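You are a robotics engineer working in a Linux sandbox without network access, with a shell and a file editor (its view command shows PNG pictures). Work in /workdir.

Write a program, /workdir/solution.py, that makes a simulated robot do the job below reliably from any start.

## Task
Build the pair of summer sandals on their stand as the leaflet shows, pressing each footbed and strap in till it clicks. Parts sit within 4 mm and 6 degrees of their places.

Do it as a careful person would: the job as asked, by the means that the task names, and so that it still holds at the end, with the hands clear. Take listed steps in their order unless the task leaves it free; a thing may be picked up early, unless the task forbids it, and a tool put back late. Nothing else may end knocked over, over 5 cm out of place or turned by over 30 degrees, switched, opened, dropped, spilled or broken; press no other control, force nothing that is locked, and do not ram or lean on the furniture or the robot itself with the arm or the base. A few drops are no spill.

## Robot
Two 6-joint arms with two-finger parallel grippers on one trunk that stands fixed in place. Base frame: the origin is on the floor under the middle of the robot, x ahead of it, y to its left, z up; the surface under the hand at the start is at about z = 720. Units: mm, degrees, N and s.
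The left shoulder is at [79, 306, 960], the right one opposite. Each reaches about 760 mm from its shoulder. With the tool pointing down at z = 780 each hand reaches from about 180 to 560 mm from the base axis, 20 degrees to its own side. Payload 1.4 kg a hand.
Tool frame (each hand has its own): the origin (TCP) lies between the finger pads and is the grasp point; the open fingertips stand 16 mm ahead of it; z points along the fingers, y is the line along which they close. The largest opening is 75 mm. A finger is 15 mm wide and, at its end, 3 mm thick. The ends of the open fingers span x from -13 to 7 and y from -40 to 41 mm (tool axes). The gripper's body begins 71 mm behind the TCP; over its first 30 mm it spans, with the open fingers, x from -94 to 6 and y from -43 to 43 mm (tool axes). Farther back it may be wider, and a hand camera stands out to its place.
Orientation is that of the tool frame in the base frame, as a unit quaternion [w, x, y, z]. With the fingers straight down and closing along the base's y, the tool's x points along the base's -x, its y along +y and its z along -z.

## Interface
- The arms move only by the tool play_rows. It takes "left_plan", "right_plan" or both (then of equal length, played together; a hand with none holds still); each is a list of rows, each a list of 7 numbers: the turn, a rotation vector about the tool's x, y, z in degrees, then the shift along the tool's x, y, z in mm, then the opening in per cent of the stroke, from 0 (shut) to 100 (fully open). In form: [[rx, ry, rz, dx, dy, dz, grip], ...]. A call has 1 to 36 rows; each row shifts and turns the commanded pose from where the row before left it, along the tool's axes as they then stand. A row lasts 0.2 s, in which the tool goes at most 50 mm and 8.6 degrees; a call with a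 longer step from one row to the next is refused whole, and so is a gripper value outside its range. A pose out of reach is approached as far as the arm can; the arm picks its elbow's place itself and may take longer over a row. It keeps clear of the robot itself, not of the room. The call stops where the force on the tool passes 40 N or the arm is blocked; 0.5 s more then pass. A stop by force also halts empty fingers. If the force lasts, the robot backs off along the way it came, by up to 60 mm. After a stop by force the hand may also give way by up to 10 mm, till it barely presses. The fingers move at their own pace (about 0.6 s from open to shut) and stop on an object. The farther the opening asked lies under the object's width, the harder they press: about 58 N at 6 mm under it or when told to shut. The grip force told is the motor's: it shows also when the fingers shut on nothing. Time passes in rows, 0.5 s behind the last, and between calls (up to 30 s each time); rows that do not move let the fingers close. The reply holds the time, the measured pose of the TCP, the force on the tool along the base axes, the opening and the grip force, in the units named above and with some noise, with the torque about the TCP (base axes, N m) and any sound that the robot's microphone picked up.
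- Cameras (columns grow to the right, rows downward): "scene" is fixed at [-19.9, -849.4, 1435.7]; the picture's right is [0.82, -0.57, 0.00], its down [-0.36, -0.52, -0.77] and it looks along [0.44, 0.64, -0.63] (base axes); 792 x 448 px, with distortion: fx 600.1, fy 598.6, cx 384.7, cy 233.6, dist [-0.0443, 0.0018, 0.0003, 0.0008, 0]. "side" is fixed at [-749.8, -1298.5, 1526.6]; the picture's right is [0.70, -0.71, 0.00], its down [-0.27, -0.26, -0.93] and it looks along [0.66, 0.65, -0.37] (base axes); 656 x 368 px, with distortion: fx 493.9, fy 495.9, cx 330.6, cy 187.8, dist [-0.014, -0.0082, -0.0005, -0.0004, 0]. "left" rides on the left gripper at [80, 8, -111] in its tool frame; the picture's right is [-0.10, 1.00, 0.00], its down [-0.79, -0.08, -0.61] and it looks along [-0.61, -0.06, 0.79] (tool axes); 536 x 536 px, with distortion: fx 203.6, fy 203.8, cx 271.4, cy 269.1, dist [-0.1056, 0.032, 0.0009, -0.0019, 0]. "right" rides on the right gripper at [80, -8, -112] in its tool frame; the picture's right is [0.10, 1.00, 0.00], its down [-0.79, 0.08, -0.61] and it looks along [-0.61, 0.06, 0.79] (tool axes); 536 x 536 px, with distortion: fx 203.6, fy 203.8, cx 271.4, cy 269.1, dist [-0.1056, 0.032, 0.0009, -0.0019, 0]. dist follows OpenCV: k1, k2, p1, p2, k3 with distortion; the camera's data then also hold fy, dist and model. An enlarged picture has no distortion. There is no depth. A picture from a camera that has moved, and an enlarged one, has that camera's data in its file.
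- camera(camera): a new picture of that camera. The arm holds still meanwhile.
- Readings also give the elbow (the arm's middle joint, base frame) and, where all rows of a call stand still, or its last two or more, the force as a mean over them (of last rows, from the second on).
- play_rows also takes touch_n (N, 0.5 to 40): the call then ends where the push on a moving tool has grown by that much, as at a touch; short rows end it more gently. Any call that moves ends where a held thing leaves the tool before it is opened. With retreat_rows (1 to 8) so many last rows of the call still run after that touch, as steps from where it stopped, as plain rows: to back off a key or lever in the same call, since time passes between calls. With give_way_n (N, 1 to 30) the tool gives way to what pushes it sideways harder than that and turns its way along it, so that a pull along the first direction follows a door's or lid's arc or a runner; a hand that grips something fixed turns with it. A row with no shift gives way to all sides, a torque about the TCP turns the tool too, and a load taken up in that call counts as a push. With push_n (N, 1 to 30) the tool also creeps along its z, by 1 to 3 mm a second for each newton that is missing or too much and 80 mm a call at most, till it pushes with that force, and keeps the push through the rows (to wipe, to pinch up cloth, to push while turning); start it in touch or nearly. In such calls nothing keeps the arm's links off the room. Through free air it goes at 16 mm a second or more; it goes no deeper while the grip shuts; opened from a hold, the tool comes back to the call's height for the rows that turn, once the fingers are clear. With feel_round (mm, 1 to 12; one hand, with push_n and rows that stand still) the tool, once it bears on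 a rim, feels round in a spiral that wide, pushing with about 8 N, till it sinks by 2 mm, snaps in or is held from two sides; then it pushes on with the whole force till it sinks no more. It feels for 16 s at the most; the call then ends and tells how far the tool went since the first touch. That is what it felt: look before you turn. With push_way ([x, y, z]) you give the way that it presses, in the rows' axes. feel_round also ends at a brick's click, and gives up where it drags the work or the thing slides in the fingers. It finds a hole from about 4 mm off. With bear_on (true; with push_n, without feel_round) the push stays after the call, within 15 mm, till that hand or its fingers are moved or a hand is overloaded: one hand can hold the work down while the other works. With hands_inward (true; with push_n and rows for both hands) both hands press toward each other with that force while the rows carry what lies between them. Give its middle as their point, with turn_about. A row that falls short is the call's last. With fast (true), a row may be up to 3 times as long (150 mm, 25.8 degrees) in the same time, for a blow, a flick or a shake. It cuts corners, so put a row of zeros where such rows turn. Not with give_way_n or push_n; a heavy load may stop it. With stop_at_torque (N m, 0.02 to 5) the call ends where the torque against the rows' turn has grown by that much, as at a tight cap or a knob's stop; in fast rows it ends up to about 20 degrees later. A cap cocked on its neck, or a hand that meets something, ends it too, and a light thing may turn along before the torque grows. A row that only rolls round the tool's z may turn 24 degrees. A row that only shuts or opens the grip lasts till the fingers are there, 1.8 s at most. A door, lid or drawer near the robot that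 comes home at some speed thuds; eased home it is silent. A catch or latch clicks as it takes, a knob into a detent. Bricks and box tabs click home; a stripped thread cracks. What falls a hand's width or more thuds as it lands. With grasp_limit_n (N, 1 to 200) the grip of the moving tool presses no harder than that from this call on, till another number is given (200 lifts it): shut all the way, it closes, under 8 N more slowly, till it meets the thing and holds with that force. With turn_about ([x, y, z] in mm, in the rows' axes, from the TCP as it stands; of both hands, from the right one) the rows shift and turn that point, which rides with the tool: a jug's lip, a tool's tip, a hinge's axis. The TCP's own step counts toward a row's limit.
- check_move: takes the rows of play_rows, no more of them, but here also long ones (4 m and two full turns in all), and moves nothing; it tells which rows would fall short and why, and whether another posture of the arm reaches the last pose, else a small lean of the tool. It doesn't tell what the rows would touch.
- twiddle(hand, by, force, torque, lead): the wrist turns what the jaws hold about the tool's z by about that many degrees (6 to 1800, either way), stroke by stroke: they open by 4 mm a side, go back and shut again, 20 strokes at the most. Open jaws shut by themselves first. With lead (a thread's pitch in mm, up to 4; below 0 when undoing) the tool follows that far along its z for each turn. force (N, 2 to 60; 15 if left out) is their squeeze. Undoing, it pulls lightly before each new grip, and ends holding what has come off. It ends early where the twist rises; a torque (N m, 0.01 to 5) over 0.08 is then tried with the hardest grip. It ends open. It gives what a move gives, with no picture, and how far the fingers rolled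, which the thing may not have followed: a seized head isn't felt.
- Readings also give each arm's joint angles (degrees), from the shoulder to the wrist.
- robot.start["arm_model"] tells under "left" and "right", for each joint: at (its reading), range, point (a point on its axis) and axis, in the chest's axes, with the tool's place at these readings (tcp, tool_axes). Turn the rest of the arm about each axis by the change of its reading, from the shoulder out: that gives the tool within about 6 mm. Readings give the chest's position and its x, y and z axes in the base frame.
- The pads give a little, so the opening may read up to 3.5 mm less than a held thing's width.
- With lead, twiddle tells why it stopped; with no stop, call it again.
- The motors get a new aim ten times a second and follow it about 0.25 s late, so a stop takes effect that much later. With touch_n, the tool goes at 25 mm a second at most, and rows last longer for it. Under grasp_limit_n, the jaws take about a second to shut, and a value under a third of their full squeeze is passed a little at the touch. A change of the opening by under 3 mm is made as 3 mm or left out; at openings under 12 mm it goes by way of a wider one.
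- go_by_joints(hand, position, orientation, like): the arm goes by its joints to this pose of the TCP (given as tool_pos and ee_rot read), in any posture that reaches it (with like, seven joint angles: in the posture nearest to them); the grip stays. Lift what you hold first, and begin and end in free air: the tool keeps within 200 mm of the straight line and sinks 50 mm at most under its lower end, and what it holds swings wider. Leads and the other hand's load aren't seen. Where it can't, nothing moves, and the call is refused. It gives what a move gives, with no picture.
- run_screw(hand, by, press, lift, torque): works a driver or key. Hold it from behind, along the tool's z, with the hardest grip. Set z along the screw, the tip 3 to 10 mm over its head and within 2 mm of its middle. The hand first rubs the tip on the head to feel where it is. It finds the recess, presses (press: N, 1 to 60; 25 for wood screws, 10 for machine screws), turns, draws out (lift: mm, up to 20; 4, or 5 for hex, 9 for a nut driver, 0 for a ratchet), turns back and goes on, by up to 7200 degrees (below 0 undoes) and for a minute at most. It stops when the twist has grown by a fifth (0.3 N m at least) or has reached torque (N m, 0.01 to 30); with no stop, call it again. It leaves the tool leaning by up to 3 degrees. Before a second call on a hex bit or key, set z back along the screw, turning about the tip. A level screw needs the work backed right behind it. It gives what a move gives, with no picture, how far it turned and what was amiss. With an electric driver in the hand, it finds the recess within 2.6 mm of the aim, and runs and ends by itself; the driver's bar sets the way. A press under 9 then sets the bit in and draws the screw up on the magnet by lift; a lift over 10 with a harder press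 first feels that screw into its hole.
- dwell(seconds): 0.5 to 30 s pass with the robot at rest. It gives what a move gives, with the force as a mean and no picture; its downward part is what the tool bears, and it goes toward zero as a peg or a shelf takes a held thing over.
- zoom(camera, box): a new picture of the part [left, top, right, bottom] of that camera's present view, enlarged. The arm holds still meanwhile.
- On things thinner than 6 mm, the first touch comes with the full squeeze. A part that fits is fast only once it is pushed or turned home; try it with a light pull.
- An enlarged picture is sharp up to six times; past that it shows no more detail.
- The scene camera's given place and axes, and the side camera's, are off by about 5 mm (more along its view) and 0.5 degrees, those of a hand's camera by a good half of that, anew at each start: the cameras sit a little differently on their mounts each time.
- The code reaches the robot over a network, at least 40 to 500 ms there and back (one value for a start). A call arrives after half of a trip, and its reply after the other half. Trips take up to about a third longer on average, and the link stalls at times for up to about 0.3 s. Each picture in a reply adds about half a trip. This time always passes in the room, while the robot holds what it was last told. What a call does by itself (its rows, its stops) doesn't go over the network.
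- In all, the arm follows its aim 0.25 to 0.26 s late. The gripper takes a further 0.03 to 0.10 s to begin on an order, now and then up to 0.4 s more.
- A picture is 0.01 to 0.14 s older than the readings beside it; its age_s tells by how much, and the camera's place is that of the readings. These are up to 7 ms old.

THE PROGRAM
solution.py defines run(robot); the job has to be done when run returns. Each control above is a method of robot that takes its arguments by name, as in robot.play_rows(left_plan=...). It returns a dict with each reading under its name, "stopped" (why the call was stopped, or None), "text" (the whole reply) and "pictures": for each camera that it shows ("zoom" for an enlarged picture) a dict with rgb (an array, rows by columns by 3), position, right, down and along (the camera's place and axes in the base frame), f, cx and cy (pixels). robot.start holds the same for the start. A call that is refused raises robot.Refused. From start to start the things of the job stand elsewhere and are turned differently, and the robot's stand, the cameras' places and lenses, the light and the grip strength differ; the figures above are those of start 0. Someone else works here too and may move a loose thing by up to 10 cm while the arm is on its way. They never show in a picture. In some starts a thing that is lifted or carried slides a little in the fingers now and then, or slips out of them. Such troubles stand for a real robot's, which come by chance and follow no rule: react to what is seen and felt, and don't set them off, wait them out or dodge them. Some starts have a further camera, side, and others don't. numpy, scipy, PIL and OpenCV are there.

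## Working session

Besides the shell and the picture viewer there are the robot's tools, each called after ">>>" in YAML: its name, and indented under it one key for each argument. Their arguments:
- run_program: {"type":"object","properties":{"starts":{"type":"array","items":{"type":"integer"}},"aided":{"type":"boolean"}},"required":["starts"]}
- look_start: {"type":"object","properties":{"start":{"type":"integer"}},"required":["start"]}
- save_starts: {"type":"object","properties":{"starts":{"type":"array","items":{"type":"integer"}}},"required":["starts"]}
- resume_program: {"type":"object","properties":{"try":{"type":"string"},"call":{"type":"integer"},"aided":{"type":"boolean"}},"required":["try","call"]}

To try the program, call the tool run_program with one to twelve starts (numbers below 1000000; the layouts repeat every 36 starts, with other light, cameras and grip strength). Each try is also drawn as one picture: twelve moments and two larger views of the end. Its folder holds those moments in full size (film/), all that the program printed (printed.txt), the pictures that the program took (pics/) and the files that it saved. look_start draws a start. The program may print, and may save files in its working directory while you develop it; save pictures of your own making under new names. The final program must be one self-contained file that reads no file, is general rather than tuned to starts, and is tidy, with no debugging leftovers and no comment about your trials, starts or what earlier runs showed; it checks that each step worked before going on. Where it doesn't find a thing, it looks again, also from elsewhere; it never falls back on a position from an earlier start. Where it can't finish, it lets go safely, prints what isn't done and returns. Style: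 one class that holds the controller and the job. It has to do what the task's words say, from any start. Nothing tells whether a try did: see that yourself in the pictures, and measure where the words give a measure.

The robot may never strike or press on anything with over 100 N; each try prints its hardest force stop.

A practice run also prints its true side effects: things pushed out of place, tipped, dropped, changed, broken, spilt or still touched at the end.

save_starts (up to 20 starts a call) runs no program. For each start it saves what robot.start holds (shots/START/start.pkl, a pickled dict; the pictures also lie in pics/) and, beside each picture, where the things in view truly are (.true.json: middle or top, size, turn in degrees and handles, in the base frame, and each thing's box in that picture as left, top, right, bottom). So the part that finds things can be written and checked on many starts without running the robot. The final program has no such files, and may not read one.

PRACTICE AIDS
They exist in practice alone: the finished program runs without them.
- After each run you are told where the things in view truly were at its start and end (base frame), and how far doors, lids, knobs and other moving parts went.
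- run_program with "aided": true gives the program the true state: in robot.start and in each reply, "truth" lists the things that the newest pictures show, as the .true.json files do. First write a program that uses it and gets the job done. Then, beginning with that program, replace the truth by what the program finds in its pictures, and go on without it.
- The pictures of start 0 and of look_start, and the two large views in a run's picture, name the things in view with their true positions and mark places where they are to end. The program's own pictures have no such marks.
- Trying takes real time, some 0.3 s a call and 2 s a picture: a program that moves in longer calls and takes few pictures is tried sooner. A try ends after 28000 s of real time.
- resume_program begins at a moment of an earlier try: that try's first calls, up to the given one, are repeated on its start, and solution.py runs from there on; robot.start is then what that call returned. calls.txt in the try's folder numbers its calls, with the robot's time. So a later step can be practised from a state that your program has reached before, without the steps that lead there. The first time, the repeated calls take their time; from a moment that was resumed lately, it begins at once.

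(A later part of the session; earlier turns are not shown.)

```bash
cd /workdir && wc -l src/*.py dev/*.py && cat src/a_geometry.py
```

```text
   184 src/a_geometry.py
   193 src/b_shapes.py
   211 src/c_vision.py
   275 src/d_control.py
   112 src/e_seeing.py
   143 src/g_job.py
    60 dev/bund.py
    63 dev/cap.py
    27 dev/det1.py
    12 dev/dv.py
    32 dev/exp.py
    28 dev/fit0.py
    66 dev/hooks.py
    62 dev/kin.py
    26 dev/m1.py
    33 dev/m2.py
    39 dev/m3.py
    24 dev/m4.py
    34 dev/m5.py
    66 dev/m6.py
    31 dev/m7.py
    19 dev/mont.py
    11 dev/off.py
    24 dev/ov.py
    14 dev/p1.py
    19 dev/pal.py
    29 dev/r1.py
    17 dev/sf1.py
    29 dev/sf2.py
    32 dev/sf3.py
    19 dev/sf4.py
    43 dev/shapefit.py
  1118 dev/sol.py
     2 dev/sub.py
    46 dev/t1.py
    59 dev/vis0.py
  3202 total
"""Builds a pair of summer sandals on their stand with two arms and their hand cameras."""
from functools import lru_cache
from types import SimpleNamespace as Record

import cv2
import numpy as np
from scipy.spatial.transform import Rotation

# ----------------------------------------------------------------------------- poses (mm, degrees)


def pose(turn=(0, 0, 0), shift=(0, 0, 0)):
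    """The 4 x 4 pose of a rotation vector and a shift; both may be stacks."""
    turn, shift = np.broadcast_arrays(np.asarray(turn, float), np.asarray(shift, float))
    T = np.zeros(turn.shape[:-1] + (4, 4))
    matrices = Rotation.from_rotvec(np.radians(turn).reshape(-1, 3)).as_matrix()
    T[..., :3, :3] = matrices.reshape(turn.shape + (3,))
    T[..., :3, 3] = shift
    T[..., 3, 3] = 1
    return T


def at(x=0, y=0, z=0):
    return pose(shift=np.stack(np.broadcast_arrays(x, y, z), -1))


def turned(x=0, y=0, z=0):
    return pose(np.stack(np.broadcast_arrays(x, y, z), -1))


def step(v):
    """The pose of six numbers, the turn first."""
    v = np.asarray(v, float)
    return pose(v[..., :3], v[..., 3:])


def numbers(T):
    """The reverse of step."""
    turn = Rotation.from_matrix(T[..., :3, :3].reshape(-1, 3, 3)).as_rotvec(degrees=True)
    return np.concatenate([turn.reshape(T.shape[:-2] + (3,)), T[..., :3, 3]], -1)


inv = np.linalg.inv
norm = np.linalg.norm


def apply(T, points):
    return np.asarray(points, float) @ np.swapaxes(T[..., :3, :3], -1, -2) + (
        T[..., None, :3, 3] if T.ndim > 2 else T[:3, 3])


def unit(v):
    return v / (norm(v, axis=-1, keepdims=True) + 1e-12)


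def between(A, B, parts):
    """Poses on the straight way from A to B, at these fractions of it."""
    return A @ step(np.multiply.outer(parts, numbers(inv(A) @ B)))


def apart(A, B):
    """The angle and the distance between two poses."""
    v = numbers(inv(A) @ B)
    return norm(v[..., :3], axis=-1), norm(v[..., 3:], axis=-1)


# ----------------------------------------------------------------------------- the arms

SIDE = {"left": 1, "right": -1}
JOINT_LOW = np.array([-148, -88, 2, -88, 2, -118.0])
JOINT_HIGH = np.array([173, 118, 175, 88, 178, 118.0])
UPPER_ARM, FOREARM = 264, np.hypot(245, 60)
FLANGE = pose((0, 180, 0), (-44, 0, -166.3))


def links(hand, q):
    """The frames of the six links and of the tool at the joint angles q (the shoulder's first)."""
    s, q = SIDE[hand], np.moveaxis(np.asarray(q, float), -1, 0)
    frames = [at(60, 300 * s, 960) @ turned(z=-s * q[0])]
    for link in (at(20) @ turned(y=q[1]), at(z=264) @ turned(y=q[2] - 90), at(245, 0, 60) @ turned(y=q[3] - 90),
                 at(z=-74) @ turned(x=s * (q[4] - 90)), turned(z=s * q[5]), FLANGE):
        frames.append(frames[-1] @ link)
    return frames


def joints(hand, T):
    """The joint angles for tool poses, and the room left to the nearest limit (below 0: out of reach)."""
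    s, x, z = SIDE[hand], T[..., :3, 0], T[..., :3, 2]
    wrist = T[..., :3, 3] - 44 * x - 166.3 * z - (60, 300 * s, 960)
    yaw = np.arctan2(wrist[..., 1], wrist[..., 0])
    c, n = np.cos(yaw), np.sin(yaw)
    z_out, z_side = z[..., 0] * c + z[..., 1] * n, z[..., 1] * c - z[..., 0] * n
    x_out, x_side = x[..., 0] * c + x[..., 1] * n, x[..., 1] * c - x[..., 0] * n
    pitch, swing = np.arctan2(-z_out, -z[..., 2]), np.arcsin(np.clip(z_side, -1, 1))
    out = np.hypot(wrist[..., 0], wrist[..., 1]) - 20 + 74 * np.sin(pitch)
    up = wrist[..., 2] + 74 * np.cos(pitch)
    span = np.hypot(out, up)
    bend = np.arccos(np.clip((span ** 2 - UPPER_ARM ** 2 - FOREARM ** 2) / (2 * UPPER_ARM * FOREARM), -1, 1))
    shoulder = np.arctan2(out, up) - np.arctan2(FOREARM * np.sin(bend), UPPER_ARM + FOREARM * np.cos(bend))
    elbow = bend + np.arctan2(60, 245)
    roll = np.arctan2(-x_side * np.cos(swing) - (x_out * np.sin(pitch) + x[..., 2] * np.cos(pitch)) * np.sin(swing),
                      x[..., 2] * np.sin(pitch) - x_out * np.cos(pitch))
    q = np.degrees(np.stack([-s * yaw, shoulder, elbow, (pitch - shoulder - elbow) % (2 * np.pi) - np.pi,
                             np.pi / 2 + s * swing, s * roll], -1))
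    return q, np.minimum(np.minimum(q - JOINT_LOW, JOINT_HIGH - q).min(-1), (UPPER_ARM + FOREARM - span) / 1.5)


# ----------------------------------------------------------------------------- shapes, made of six-sided cells

FELT, TABLE, WOOD, PRINT, CORK, SOLE, TAN, BRASS, SHINE, RED, WHITE, BLUE, GREY, OTHER = range(14)
FACES = np.array([[0, 1, 2, 3], [4, 5, 6, 7], [0, 1, 5, 4], [1, 2, 6, 5], [2, 3, 7, 6], [3, 0, 4, 7]])


def along_edges(starts, ends, spacing):
    """Evenly spaced points on line segments, and the segments' directions there."""
    starts, ends = starts.reshape(-1, 3), ends.reshape(-1, 3)
    counts = np.round(norm(ends - starts, axis=1) / spacing + 0.2).astype(int)
    index = np.repeat(np.arange(len(counts)), counts)
    parts = (np.arange(len(index)) - np.repeat(np.cumsum(counts) - counts, counts) + 0.5) / counts[index]
    return starts[index] + (ends - starts)[index] * parts[:, None], unit(ends - starts)[index]


def loft(sections, material, spacing=None, ribs=False):
    """A solid through a row of quadrilaterals; with a spacing, its edges are looked for in pictures."""
    sections = np.asarray(sections, float)
    corners = np.concatenate([sections[:-1], sections[1:]], 1)
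    faces, centres = corners[:, FACES], corners.mean(1)
    normals = unit(np.cross(faces[:, :, 2] - faces[:, :, 0], faces[:, :, 3] - faces[:, :, 1]))
    normals *= np.sign(((faces.mean(2) - centres[:, None]) * normals).sum(-1))[..., None]
    rings = sections if ribs else sections[[0, -1]]
    points, tangents = along_edges(np.concatenate([sections[:-1], rings]),
                                   np.concatenate([sections[1:], np.roll(rings, 1, 1)]), spacing or 1e9)
    return Record(corners=corners, centres=centres, radii=norm(corners - centres[:, None], axis=2).max(1),
                  normals=normals, offsets=(normals * faces.mean(2)).sum(-1), points=points, tangents=tangents,
                  materials=np.full(len(corners), material))


def join(shapes):
    shapes = list(shapes)
    return Record(**{key: np.concatenate([vars(s)[key] for s in shapes]) for key in vars(shapes[0])})


def placed(shape, T):
    normals = shape.normals @ T[:3, :3].T
    return Record(**{**vars(shape), "corners": apply(T, shape.corners), "centres": apply(T, shape.centres),
                     "normals": normals, "offsets": shape.offsets + normals @ T[:3, 3],
                     "points": apply(T, shape.points), "tangents": shape.tangents @ T[:3, :3].T})


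def block(x, y, levels, material, spacing=None):
    """An upright block about (x, y); each level gives a height and the half sizes there."""
    signs = ((-1, -1), (1, -1), (1, 1), (-1, 1))
    return loft([[(x + i * a, y + j * b, z) for i, j in signs] for z, a, b in levels], material, spacing)


def cast(shape, rays):
    """Depth, material and normal where rays from the origin first meet a shape."""
    i, j = np.nonzero((shape.centres ** 2).sum(1) - (rays @ shape.centres.T) ** 2 < shape.radii ** 2)
    rate = np.einsum("pkj,pj->pk", shape.normals[j], rays[i]) + 1e-12
    depths = shape.offsets[j] / rate
    entries = np.where(rate < 0, depths, -np.inf)
    entry = entries.max(1)
    hits = np.nonzero((entry < np.where(rate > 0, depths, np.inf).min(1)) & (entry > 0))[0]
    hits = hits[np.argsort(-entry[hits])]
    depth, material, normal = np.full(len(rays), 1e4), np.full(len(rays), OTHER), np.zeros((len(rays), 3))
    depth[i[hits]], material[i[hits]] = entry[hits], shape.materials[j[hits]]
    normal[i[hits]] = shape.normals[j[hits], entries[hits].argmax(1)]
    return depth, material, normal


def clearance(shape, points, radii=0.0, enough=20.0):
    """How far a set of balls stays off a shape."""
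    radii = np.broadcast_to(radii, points.shape[:-1]).ravel()
    points = points.reshape(-1, 3)
    room = (radii.max() + enough)
    near = np.nonzero((shape.corners.min(1) < points.max(0) + room).all(1)
                      & (shape.corners.max(1) > points.min(0) - room).all(1))[0]
    centres = shape.centres[near]
    squares = (points ** 2).sum(1)[:, None] - 2 * points @ centres.T + (centres ** 2).sum(1)
    i, j = np.nonzero(squares < (shape.radii[near] + radii[:, None] + enough) ** 2)
    gaps = (np.einsum("pkj,pj->pk", shape.normals[near[j]], points[i]) - shape.offsets[near[j]]).max(1)
    gaps = np.maximum(gaps, np.sqrt(np.abs(squares[i, j])) - shape.radii[near[j]])
    return (gaps - radii[i]).min(initial=enough)
```

```bash
cd /workdir && cat src/b_shapes.py src/c_vision.py
```

```text
# The sole of the right sandal from heel to toe: y, x of its inner side, x of its outer side.
SOLE_OUTLINE = np.array([
    (-117.4, -7.9, 10.8), (-111.3, -18.3, 20.1), (-105.5, -23.1, 24.8), (-95, -27.5, 29.3), (-83, -29.6, 31.0),
    (-60, -26.0, 30.2), (-40, -23.1, 29.7), (-24, -21.9, 29.7), (-12, -23.6, 30.6), (5, -29.2, 33.5),
    (20, -35.2, 36.9), (33, -40.7, 40.4), (42, -43.0, 41.0), (60, -45.1, 38.9), (78, -47.7, 35.9),
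    (89.6, -45.5, 29.2), (99.5, -42.1, 21.7), (109.7, -35.3, 9.6), (115.5, -27.1, -0.8), (117.3, -21.9, -5.6)])
PINS = ((30.7, -83.5), (101, -83.5), (36.5, -107), (96, -107), (16.5, 97.5), (96, 98.7))
STAND_TOP, SANDAL_OFFSET = 14, 65
PLATFORM_TOP, RECESS_FLOOR, SOCKET_TOP, SOCKET_FLOOR = 24, 20, 20.2, 6
FOOTBED_TOP, FOOTBED_INSET = 12, 4
TANG, STRAP_WIDTH, STRAP_WALL = 17.0, 19.9, 2.6
# For each strap: the x and y of its middle in the right sandal, half its span, and its arch's height.
STRAPS = {
    "red": Record(x=-6.55, y=81.15, half=46.75, rise=33.5, material=RED),
    "white": Record(x=-0.75, y=38.95, half=48.75, rise=50.3, material=WHITE),
    "blue": Record(x=2.9, y=-7.3, half=38.15, rise=71.0, material=BLUE)}
# A finger from its tip to its root: z, x of its front and back edges, y of its inner and outer faces.
FINGER = np.array([(16, 6, -3.7, 0, 2.5), (14.8, 6, -7, 0, 3.1), (-11, 6.5, -29, 0.7, 7.3),
                   (-26, 6.7, -42, 1.6, 13.2), (-38, 6, -54, 1.5, 17), (-48, 6, -72, 1.7, 20),
                   (-55, 6, -90, 2, 22), (-71, 6, -94, 2, 24)])


def sole_ring(mirror, inset, z):
    """The sole's outline, drawn in by inset: up its outer side and down its inner side."""
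    y, inner, outer = SOLE_OUTLINE.T
    ring = np.concatenate([np.c_[outer, y], np.c_[inner, y][::-1]])
    normals = unit(np.roll(ring, -1, 0) - ring) @ [[0, -1], [1, 0]]
    mitres = normals + np.roll(normals, 1, 0)
    ring = ring - inset * mitres / (mitres * normals).sum(1, keepdims=True)
    return np.c_[ring * (mirror, 1), np.full(len(ring), z)]


def sole_slab(mirror, lower, upper, material, spacing=None):
    """A layer in the sole's shape; lower and upper give the inset and the height of its faces."""
    low, high, n = sole_ring(mirror, *lower), sole_ring(mirror, *upper), len(SOLE_OUTLINE)
    return loft(np.stack([low[:n], high[:n], high[::-1][:n], low[::-1][:n]], 1), material, spacing)


def top_edges(shape):
    """The shape with only the edges on its top to be looked for."""
    on_top = shape.points[:, 2] > shape.corners[..., 2].max() - 0.01
    return Record(**{**vars(shape), "points": shape.points[on_top], "tangents": shape.tangents[on_top]})


def stand_shape():
    shapes = [block(0, 0, [(0, 131, 131), (STAND_TOP - 1.2, 131, 131)], WOOD, 9),
              block(0, 0, [(STAND_TOP - 1.2, 131, 131), (STAND_TOP, 129.8, 129.8)], WOOD)]
    for mirror in (1, -1):
        mark = top_edges(sole_slab(mirror, (0, STAND_TOP - 0.5), (0, STAND_TOP + 0.02), PRINT, 9))
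        shapes.append(placed(mark, at(mirror * SANDAL_OFFSET)))
        shapes += [block(mirror * x, y, [(STAND_TOP, 3.7, 3.7), (STAND_TOP + 9, 2.2, 2.2)], BRASS) for x, y in PINS]
    return join(shapes)


def socket_shape():
    """A brass socket; what is looked for is the shiny ring round its mouth, but for the rounded corners."""
    shapes = [block(0, 0, [(2, 5, 10.9), (SOCKET_TOP - 0.4, 5, 10.9)], BRASS)]
    for a, b, top, material in ((5, 10.9, SOCKET_TOP, SHINE), (3.7, 9.65, SOCKET_TOP + 0.02, BRASS)):
        shapes.append(top_edges(block(0, 0, [(SOCKET_TOP - 0.4, a, b), (top, a, b)], material, 5)))
    return join(shapes)


def platform_shape(mirror):
    rim = np.stack([sole_ring(mirror, *corner) for corner in
                    ((-0.2, RECESS_FLOOR), (-0.2, PLATFORM_TOP), (1.4, PLATFORM_TOP), (3.3, RECESS_FLOOR))], 1)
    shapes = [sole_slab(mirror, (-0.2, 0), (-0.2, 4.7), SOLE, 7),
              sole_slab(mirror, (-0.2, 4.7), (-0.2, RECESS_FLOOR), CORK),
              top_edges(loft(np.concatenate([rim, rim[:1]]), CORK, 7))]
    return join(shapes + [placed(socket_shape(), at(mirror * strap.x + end * strap.half, strap.y))
                          for strap in STRAPS.values() for end in (1, -1)])


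def footbed_shape(mirror):
    return join([sole_slab(mirror, (FOOTBED_INSET + 1.3, 0), (FOOTBED_INSET, 1.3), TAN, 5),
                 sole_slab(mirror, (FOOTBED_INSET, 1.3), (FOOTBED_INSET, 10.2), TAN),
                 sole_slab(mirror, (FOOTBED_INSET, 10.2), (FOOTBED_INSET + 1.8, FOOTBED_TOP), TAN, 5)])


def arch(strap, count):
    """Points and outward normals of the middle of a strap's wall; x runs along its span, z up from the tangs."""
    angles = np.linspace(0, np.pi, 2001)
    line = np.c_[strap.half * np.sign(np.cos(angles)) * np.abs(np.cos(angles)) ** 0.8,
                 0 * angles, strap.rise * np.abs(np.sin(angles)) ** 0.8]
    lengths = np.r_[0, np.cumsum(norm(np.diff(line, axis=0), axis=1))]
    index = np.minimum(np.searchsorted(lengths, np.linspace(0, lengths[-1], count)), len(line) - 1)
    return line[index], np.cross((0, 1, 0), unit(np.gradient(line, axis=0)))[index]


def strap_shape(strap):
    line, normals = arch(strap, 25)
    sections = [line + normals * i * STRAP_WALL / 2 + (0, j * STRAP_WIDTH / 2, 0)
                for i, j in ((1, 1), (1, -1), (-1, -1), (-1, 1))]
    levels = [(-TANG, 0.7, 6.8), (1.2 - TANG, 1.35, 7.4), (0, 1.35, 7.4)]
    return join([loft(np.stack(sections, 1), strap.material, 4, ribs=True)]
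                + [block(end * strap.half, 0, levels, BRASS, 2.5) for end in (1, -1)])


def gripper_shape(opening, spacing=None):
    shapes = [block(-44, 0, [(-101, 50, 43), (-71, 50, 43)], GREY)]
    for side in (1, -1):
        sections = np.array([[(x, side * (opening / 2 + y), z) for x, y in
                              ((front, inner), (front, outer), (back, outer), (back, inner))]
                             for z, front, back, inner, outer in FINGER])
        shapes += [loft(sections[:4], GREY, spacing), loft(sections[3:], GREY)]
    return join(shapes)


def board_shape():
    """The felt board with its strap holders; the origin lies on the felt."""
    shapes = [block(0, 0, [(-9, 440, 165), (-0.1, 440, 165)], WOOD, 25), block(0, 0, [(-1, 435, 160), (0, 435, 160)], FELT, 25)]
    for side in (1, -1):
        for end in (1, -1):
            shapes += [block(side * x + end * STRAPS[name].half, -135, [(0, 7, 11), (8, 7, 11)], WOOD)
                       for name, x in (("blue", 255), ("white", 380))]
            shapes.append(block(side * 418, 45 + end * STRAPS["red"].half, [(0, 11, 7), (8, 11, 7)], WOOD))
    return join(shapes)


def limb_balls(hand, q, camera):
    """Balls that cover the arm from the elbow to the gripper's motor, with the camera and its stick."""
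    frames = links(hand, q)
    stick = np.linspace((-15, 0, -150), camera, 9)
    groups = ((frames[2], np.linspace((0, 0, 0), (245, 0, 60), 7), 45), (frames[3], [(0, 0, -37), (45, 0, -74)], 40),
              (frames[6], np.linspace((-44, 0, -112), (-44, 0, -166), 4), 33), (frames[6], stick[:-1], 10),
              (frames[6], stick[-1:], 20))
    return (np.concatenate([apply(T, centres) for T, centres, _ in groups], -2),
            np.concatenate([[radius] * len(centres) for _, centres, radius in groups]))


@lru_cache
def gripper_balls(opening):
    """Points over the skin of the gripper, dense at the fingertips, and the room to keep round each."""
    body, *fingers = gripper_shape(opening).corners
    grid = np.array([(x, y, z) for x in np.linspace(-94, 6, 8) for y in np.linspace(-43, 43, 7) for z in (-71, -101)])
    fingers = np.array(fingers)
    points = np.concatenate([along_edges(fingers[:, :4], fingers[:, 4:], 3.5)[0], fingers[:, :4].reshape(-1, 3), grid,
                             along_edges(fingers[:, :4], np.roll(fingers[:, :4], 1, 1), 9)[0]])
    return points, np.clip(-points[:, 2] / 50, 0, 1.5)


# ----------------------------------------------------------------------------- ways to hold the parts


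def hold(T, width, gap, away, cost):
    """A tool pose in a part's frame, the width held, the play to open by, and the way that the hand comes from."""
    return Record(T=T, width=width, opening=width + gap, away=np.array(away, float), cost=cost)


def tip_at(attitude, point, direction):
    """The tool pose of this attitude whose fingertips reach just as far as point, along direction."""
    tips = apply(attitude, [(6, 0, 15.5), (-4.6, 0, 15.5)])
    middle = tips.mean(0)
    return at(*(point - middle - np.asarray(direction) * ((tips - middle) @ direction).max())) @ attitude


def sole_holds(mirror, inset, level, stations):
    """Across a sole's narrow part, with the fingertips level above its underside."""
    holds = []
    for rank, y in enumerate(stations):
        inner, outer = (np.interp([y - 8, y + 8], SOLE_OUTLINE[:, 0], SOLE_OUTLINE[:, k]) for k in (1, 2))
        middle = mirror * (inner + outer) / 2
        for yaw in (90, -90):
            for lean in range(-21, 50, 7):
                attitude = turned(z=yaw - np.degrees((middle[1] - middle[0]) / 16)) @ turned(y=180 - lean)
                T = tip_at(attitude, np.array([middle.mean(), y, level]), (0, 0, -1))
                holds += [hold(T, (outer - inner).mean() - 2 * inset, gap, (0, 0, 1),
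                               rank + (lean / 25) ** 2 + 2 * (gap < 12)) for gap in (18, 9)]
    return holds


def strap_holds(strap):
    """From above by the two edges of the crown, or from either side by the faces of the wall."""
    holds = []
    for half_turn in (turned(), turned(z=180)):
        for lean in range(-45, 46, 15):
            T = half_turn @ at(z=strap.rise) @ turned(y=180 - lean) @ at(5, 0, -4)
            holds.append(hold(T, STRAP_WIDTH, 14, (0, 0, 1), (lean / 30) ** 2))
        line, normals = arch(strap, 13)
        for k in (6, 1, 3, 9, 11):
            for flip in (1, -1):
                closing = flip * normals[k]
                wall = np.eye(4)
                wall[:3, :3] = np.c_[np.cross(closing, (0, 1, 0)), closing, (0, 1, 0)]
                for swing in range(-15, 46, 10):
                    for depth in (6, 2):
                        attitude = wall @ turned(y=-swing)
                        point = line[k] + (0, depth, 0) + wall[:3, 0] * 6 * np.tan(np.radians(18 - swing))
                        holds.append(hold(half_turn @ tip_at(attitude, point, (0, 1, 0)), STRAP_WALL, 18,
                                          half_turn[:3, 1] * -1, 1 + ((swing - 15) / 30) ** 2 + 2 * (depth < 4) + (k != 6)))
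                        holds[-1].aside = k != 6
    return holds


# ----------------------------------------------------------------------------- fitting shapes to pictures

COLOURS = np.array([(64, 92, 99), (152, 125, 95), (170, 138, 96), (104, 82, 64), (180, 152, 115), (150, 148, 140),
                    (195, 165, 118), (125, 98, 42), (255, 235, 150), (150, 38, 48), (180, 180, 177), (48, 62, 125),
                    (46, 46, 46), (120, 115, 110)])
# Brightness and two hues from logarithms of red, green and blue. Shade changes the first, so it counts little.
TONE_AXES = np.array([[0.13, 0.13, 0.13], [0.7, 0, -0.7], [-0.5, 1.0, -0.5]], np.float32)


def tones(rgb):
    return np.log(np.asarray(rgb, np.float32) + 14) @ TONE_AXES.T


PALETTE = tones(COLOURS)


def picture(data):
    """What is kept of a picture; pure black stands for parts that weren't seen."""
    unseen = cv2.morphologyEx((data["rgb"].max(2) == 0).astype(np.uint8), cv2.MORPH_OPEN, np.ones((9, 9)))
    return Record(tones=tones(data["rgb"]), f=data["f"], centre=np.array([data["cx"], data["cy"]]) - 0.5,
                  seen=np.pad(cv2.dilate(unseen, np.ones((7, 7)))[2:-2, 2:-2] == 0, 2), slopes={})


def lens_matrix(data):
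    return np.array([[data["f"], 0, data["cx"] - 0.5], [0, data.get("fy", data["f"]), data["cy"] - 0.5], [0, 0, 1]])


def pixels(pic, points):
    return points[..., :2] / np.maximum(points[..., 2:], 5) * pic.f + pic.centre


def lookup(image, uv):
    u = np.clip(uv[..., 0] + 0.5, 0, image.shape[1] - 1).astype(np.int32)
    v = np.clip(uv[..., 1] + 0.5, 0, image.shape[0] - 1).astype(np.int32)
    return image.reshape((-1,) + image.shape[2:]).take(v * image.shape[1] + u, axis=0)


def crossways(points, tangents):
    """The normals, in the picture, of edges given in the camera's frame."""
    along = unit(tangents[..., :2] - points[..., :2] / np.maximum(points[..., 2:], 5) * tangents[..., 2:])
    return np.stack([along[..., 1], -along[..., 0]], -1)


def visible_edges(pic, shape, Z, around):
    """The edges that a shape at Z shows among the things around it, with the change of tone to expect."""
    own = placed(shape, Z)
    scene = join([own, around])
    sight = np.cross(own.tangents, unit(own.points))
    index = np.nonzero(lookup(pic.seen, pixels(pic, own.points)) & (norm(sight, axis=1) > 0.3))[0]
    points, aside = own.points[index], 0.15 * unit(sight[index])
    (depth_a, stuff_a, normal_a), (depth_b, stuff_b, normal_b) = (cast(scene, unit(points + s * aside)) for s in (1, -1))
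    contrast = PALETTE[stuff_a] - PALETTE[stuff_b]
    signed = (norm(contrast, axis=1) > 0.17) & (stuff_a != OTHER) & (stuff_b != OTHER)
    drawn = signed | (stuff_a != stuff_b) | (np.abs(depth_a - depth_b) > 6) | ((normal_a * normal_b).sum(1) < 0.5)
    keep = drawn & (np.abs(np.minimum(depth_a, depth_b) - norm(points, axis=1)) < 1.5)
    contrast = np.where(signed[:, None], unit(contrast), (1, 0, 0))
    return Record(points=shape.points[index[keep]], tangents=shape.tangents[index[keep]], signed=signed[keep],
                  contrast=contrast[keep].astype(np.float32), weights=np.where(signed[keep], 1, 0.35))


def edge_scores(pic, edges, poses, blur):
    """For each pose, how much of the edges lies on changes of tone that run their way."""
    if blur not in pic.slopes:
        soft = cv2.GaussianBlur(pic.tones, (0, 0), blur)
        pic.slopes[blur] = np.stack([cv2.Sobel(soft, -1, 1, 0), cv2.Sobel(soft, -1, 0, 1)], -1) * (blur * 0.3)
    pick = slice(None, None, len(edges.points) // 200 + 1)
    points = apply(poses, edges.points[pick]).astype(np.float32)
    normals = crossways(points, (edges.tangents[pick] @ np.swapaxes(poses[:, :3, :3], 1, 2)).astype(np.float32))
    uv = pixels(pic, points)
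    slope = (lookup(pic.slopes[blur], uv) * edges.contrast[pick, :, None]).sum(2)
    across = slope[..., 0] * normals[..., 0] + slope[..., 1] * normals[..., 1]
    along = np.abs(slope[..., 0] * normals[..., 1] - slope[..., 1] * normals[..., 0])
    across = np.where(edges.signed[pick], across, np.abs(across))
    fits = np.maximum(across - along, 0) / (np.abs(across) + along + np.where(edges.signed[pick], 0.06, 0.03))
    return (fits * lookup(pic.seen, uv)) @ edges.weights[pick] / edges.weights[pick].sum()


def find_edges(pic, edges, Z, reach):
    """Where each edge point shows in the picture, up to about reach pixels off; its normal; how clear it is."""
    points = apply(Z, edges.points)
    uv, normals = pixels(pic, points), crossways(points, edges.tangents @ Z[:3, :3].T)
    offsets = np.arange(-2 * reach - 2, 2 * reach + 2.1, 0.5)
    soft, profiles = cv2.GaussianBlur(pic.tones, (0, 0), 0.8), 0
    for aside in (-3, -1.5, 0, 1.5, 3):
        grid = (uv + aside * normals[:, ::-1] * (1, -1))[:, None] + offsets[:, None] * normals[:, None]
        profiles += cv2.remap(soft, grid.astype(np.float32), None, cv2.INTER_LINEAR, borderMode=cv2.BORDER_REPLICATE)
    slopes = np.gradient(np.einsum("nkc,nc->nk", profiles / 5, edges.contrast), 0.5, axis=1)
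    slopes = np.where(edges.signed[:, None], slopes, np.abs(slopes))
    before, here, after = slopes[:, :-2], slopes[:, 1:-1], slopes[:, 2:]
    peaks = np.where((here >= before) & (here > after), np.maximum(here, 0), 0)
    best = np.arange(len(uv)), (peaks * np.exp(-0.5 * (offsets[1:-1] / reach) ** 2)).argmax(1)
    vertex = 0.25 * (before - after)[best] / np.minimum((before - 2 * here + after)[best], -1e-9)
    clear = np.clip((peaks[best] - 0.006) / np.where(edges.signed, 0.02, 0.012), 0, 1)
    return uv + (offsets[1:-1][best[1]] + np.clip(vertex, -0.25, 0.25))[:, None] * normals, normals, clear


def search(pic, edges, Z, covariance, rng):
    """The best fitting pose near Z, by sampling ever more finely round the best ones so far."""
    root = np.linalg.cholesky(covariance)
    draws = rng.normal(size=(1200, 6))
    draws[0] = 0
    shifts = pixels(pic, apply(Z @ step(draws[:60] @ root.T), edges.points[::5]))
    spread = np.sqrt(((shifts - shifts[0]) ** 2).sum(-1).mean())
    for blur in (12, 8, 6, 4, 3, 2, 1.5):
        if blur <= max(spread * 0.6, 2):
            scores = edge_scores(pic, edges, Z @ step(draws @ root.T), blur) - 0.003 * (draws ** 2).sum(1)
            best = draws[np.argsort(-scores)[:16]]
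            scatter = rng.normal(size=(320, 6)) * min(0.5, 1.3 * blur / spread)
            mixes = (best[rng.integers(16, size=320)] - best[rng.integers(16, size=320)]) * rng.random((320, 1)) ** 2
            draws = np.concatenate([best, np.repeat(best, 20, 0) + scatter * rng.random((320, 1)) + mixes])
    return Z @ step(best[0] @ root.T)


def fit(pic, shape, guess, covariance, around, rng):
    """Fits a shape's pose in the camera's frame. Gives the pose, what the picture tells of it, and a quality."""
    Z, prior = guess, inv(covariance)
    edges = visible_edges(pic, shape, Z, around)
    if edges.weights.sum() > 12:
        Z = search(pic, edges, Z, covariance, rng)
    for reach in (4, 2.5, 1.5):
        edges = visible_edges(pic, shape, Z, around) if reach > 2 else edges
        if edges.weights.sum() <= 12:
            return Record(Z=guess, quality=0.0, count=0)
        found, normals, clear = find_edges(pic, edges, Z, reach)
        noise = np.hypot(0.5, 0.2 * pic.f / apply(Z, edges.points)[:, 2])
        share = min(1, 40 / edges.weights.sum())
        for _ in range(4):
            misses = ((pixels(pic, apply(Z @ step(1e-3 * np.eye(7, 6, -1)), edges.points)) - found) * normals).sum(-1)
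            miss, slopes = misses[0] / noise, (misses[1:] - misses[0]) / 1e-3 / noise
            weights = share * edges.weights * clear / (1 + (miss * 2 / reach) ** 2) ** 2
            information, pull = (slopes * weights) @ slopes.T, -(slopes * weights) @ miss
            change = np.linalg.solve(information + prior, pull - prior @ numbers(inv(guess) @ Z))
            Z = Z @ step(change)
    quality = (edges.weights * clear * np.exp(-0.5 * (miss / 1.5) ** 2)).sum() / edges.weights.sum()
    return Record(Z=Z, information=information, pull=pull - information @ change, quality=quality,
                  count=edges.weights.sum())


def likeness(view, material):
    """How well each pixel's colour suits a material."""
    spread = {RED: (0.3, 0.22, 0.22), BLUE: (0.3, 0.16, 0.08), WHITE: (0.25, 0.09, 0.05), FELT: (0.25, 0.1, 0.06)}
    misses = (view.tones - PALETTE[material]) / np.float32(spread.get(material, (0.25, 0.17, 0.08)))
    return np.exp(-0.5 * (misses ** 2).sum(2)) * view.seen


def edge_field(view, blur):
    """The strength and the doubled direction of the edges near each pixel, as complex numbers."""
    soft = cv2.GaussianBlur(view.tones * np.float32([1.6, 1, 1]), (0, 0), 0.8)
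    slopes = (cv2.Sobel(soft, -1, 1, 0) + 1j * cv2.Sobel(soft, -1, 0, 1)) / 8 * view.seen[..., None]
    doubled = (slopes ** 2).sum(2)
    parts = cv2.GaussianBlur(np.dstack([doubled.real, doubled.imag, np.abs(doubled)]).astype(np.float32), (0, 0), blur)
    return (parts[..., 0] + 1j * parts[..., 1]) / (parts[..., 2] + 0.0006 / blur)


def proposals(view, thing, region, rng, count=6):
    """Likely poses of a thing in a region of an overview, found by laying its edges on those in the picture."""
    shape, material, thin = thing.shape, thing.material, thing.kind == "strap"
    colour = likeness(view, material)
    if thin:
        colour = np.maximum(colour - cv2.blur(colour, (45, 45)), 0)
    skin = shape.centres[shape.materials == material]
    rim = np.nonzero(shape.points[:, 2] > (0 if thin else 9))[0]
    rim = rim[np.linspace(0, len(rim) - 1, 48).astype(int)]
    fields = {blur: (edge_field(view, blur), cv2.blur(cv2.dilate(colour, np.ones((size, size))), (size, size)))
              for blur, size in ((3, 7), (2, 5), (1, 3))}

    def scores(poses, blur):
        Z = (inv(view.camera) @ poses).astype(np.float32)
        points = apply(Z, shape.points[rim]).astype(np.float32)
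        normals = crossways(points, (shape.tangents[rim] @ np.swapaxes(Z[:, :3, :3], 1, 2)).astype(np.float32))
        agreement = (lookup(fields[blur][0], pixels(view, points)) * (normals[..., 0] - 1j * normals[..., 1]) ** 2).real
        return np.maximum(agreement.mean(1), 0) * lookup(fields[blur][1], pixels(view, apply(Z, skin))).mean(1)

    odds = (np.abs(fields[1][0]) ** 2 * fields[3][1] ** 2 * region).ravel() + 1e-9
    found = []
    for attitude in thing.attitudes:
        v, u = np.unravel_index(np.searchsorted(np.cumsum(odds), rng.random(15000) * odds.sum() * 0.999), colour.shape)
        own = placed(shape, attitude)
        pick = rng.choice(np.nonzero((np.abs(own.tangents[:, 2]) < 0.3) & (own.points[:, 2] > 9))[0], len(u))
        yaws = (-np.degrees(np.angle(fields[2][0][v, u]) / 2 + np.arctan2(own.tangents[pick, 1], own.tangents[pick, 0]))
                + rng.choice((0, 180), len(u)))
        heights = own.points[pick, 2] + rng.choice(thing.floors, len(u))
        rays = np.c_[(np.c_[u, v] - view.centre) / view.f, np.ones(len(u))] * (view.camera[2, 3] - heights)[:, None]
        poses = at(*apply(view.camera, rays).T) @ turned(z=yaws) @ at(*-own.points[pick].T) @ attitude
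        for blur, size, kept in ((3, 1, 150), (3, 0.7, 80), (2, 0.5, 60), (2, 0.3, 40), (1, 0.2, 30), (1, 0, 12)):
            rating = scores(poses, blur)
            best = distinct(poses, rating, kept, 14 + 20 * (1 - size))
            poses, rating = poses[best], rating[best]
            if size:
                jolts = rng.normal(size=(len(poses), 30, 6)) * size * np.r_[thing.wobble, 3.5, 3.5, 2]
                jolts[:, 0] = 0
                centres = at(*poses[:, :3, 3].T)[:, None]
                poses = (centres @ step(jolts) @ inv(centres) @ poses[:, None]).reshape(-1, 4, 4)
        found += zip(rating, poses)
    return sorted(found, key=lambda entry: -entry[0])[:count]


def distinct(poses, rating, count, gap):
    """The indices of the best rated poses that differ from each other by more than gap."""
    order = np.argsort(-rating)[:3000]
    marks = np.c_[poses[order, :3, 3], 40 * poses[order, :3, 2], 60 * np.abs(poses[order, :3, 0])]
    chosen, free = [], np.ones(len(order), bool)
    while free.any() and len(chosen) < count:
        chosen.append(free.argmax())
        free &= (norm(marks - marks[chosen[-1]], axis=1) > gap) | ((poses[order, :2, 1] @ poses[order[chosen[-1]], :2, 1]) < -0.5)
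    return order[chosen]


GOOD_FIT = {"fingers": 0.4, "board": 0.3, "stand": 0.45, "platform": 0.35, "footbed": 0.4, "strap": 0.4}
```

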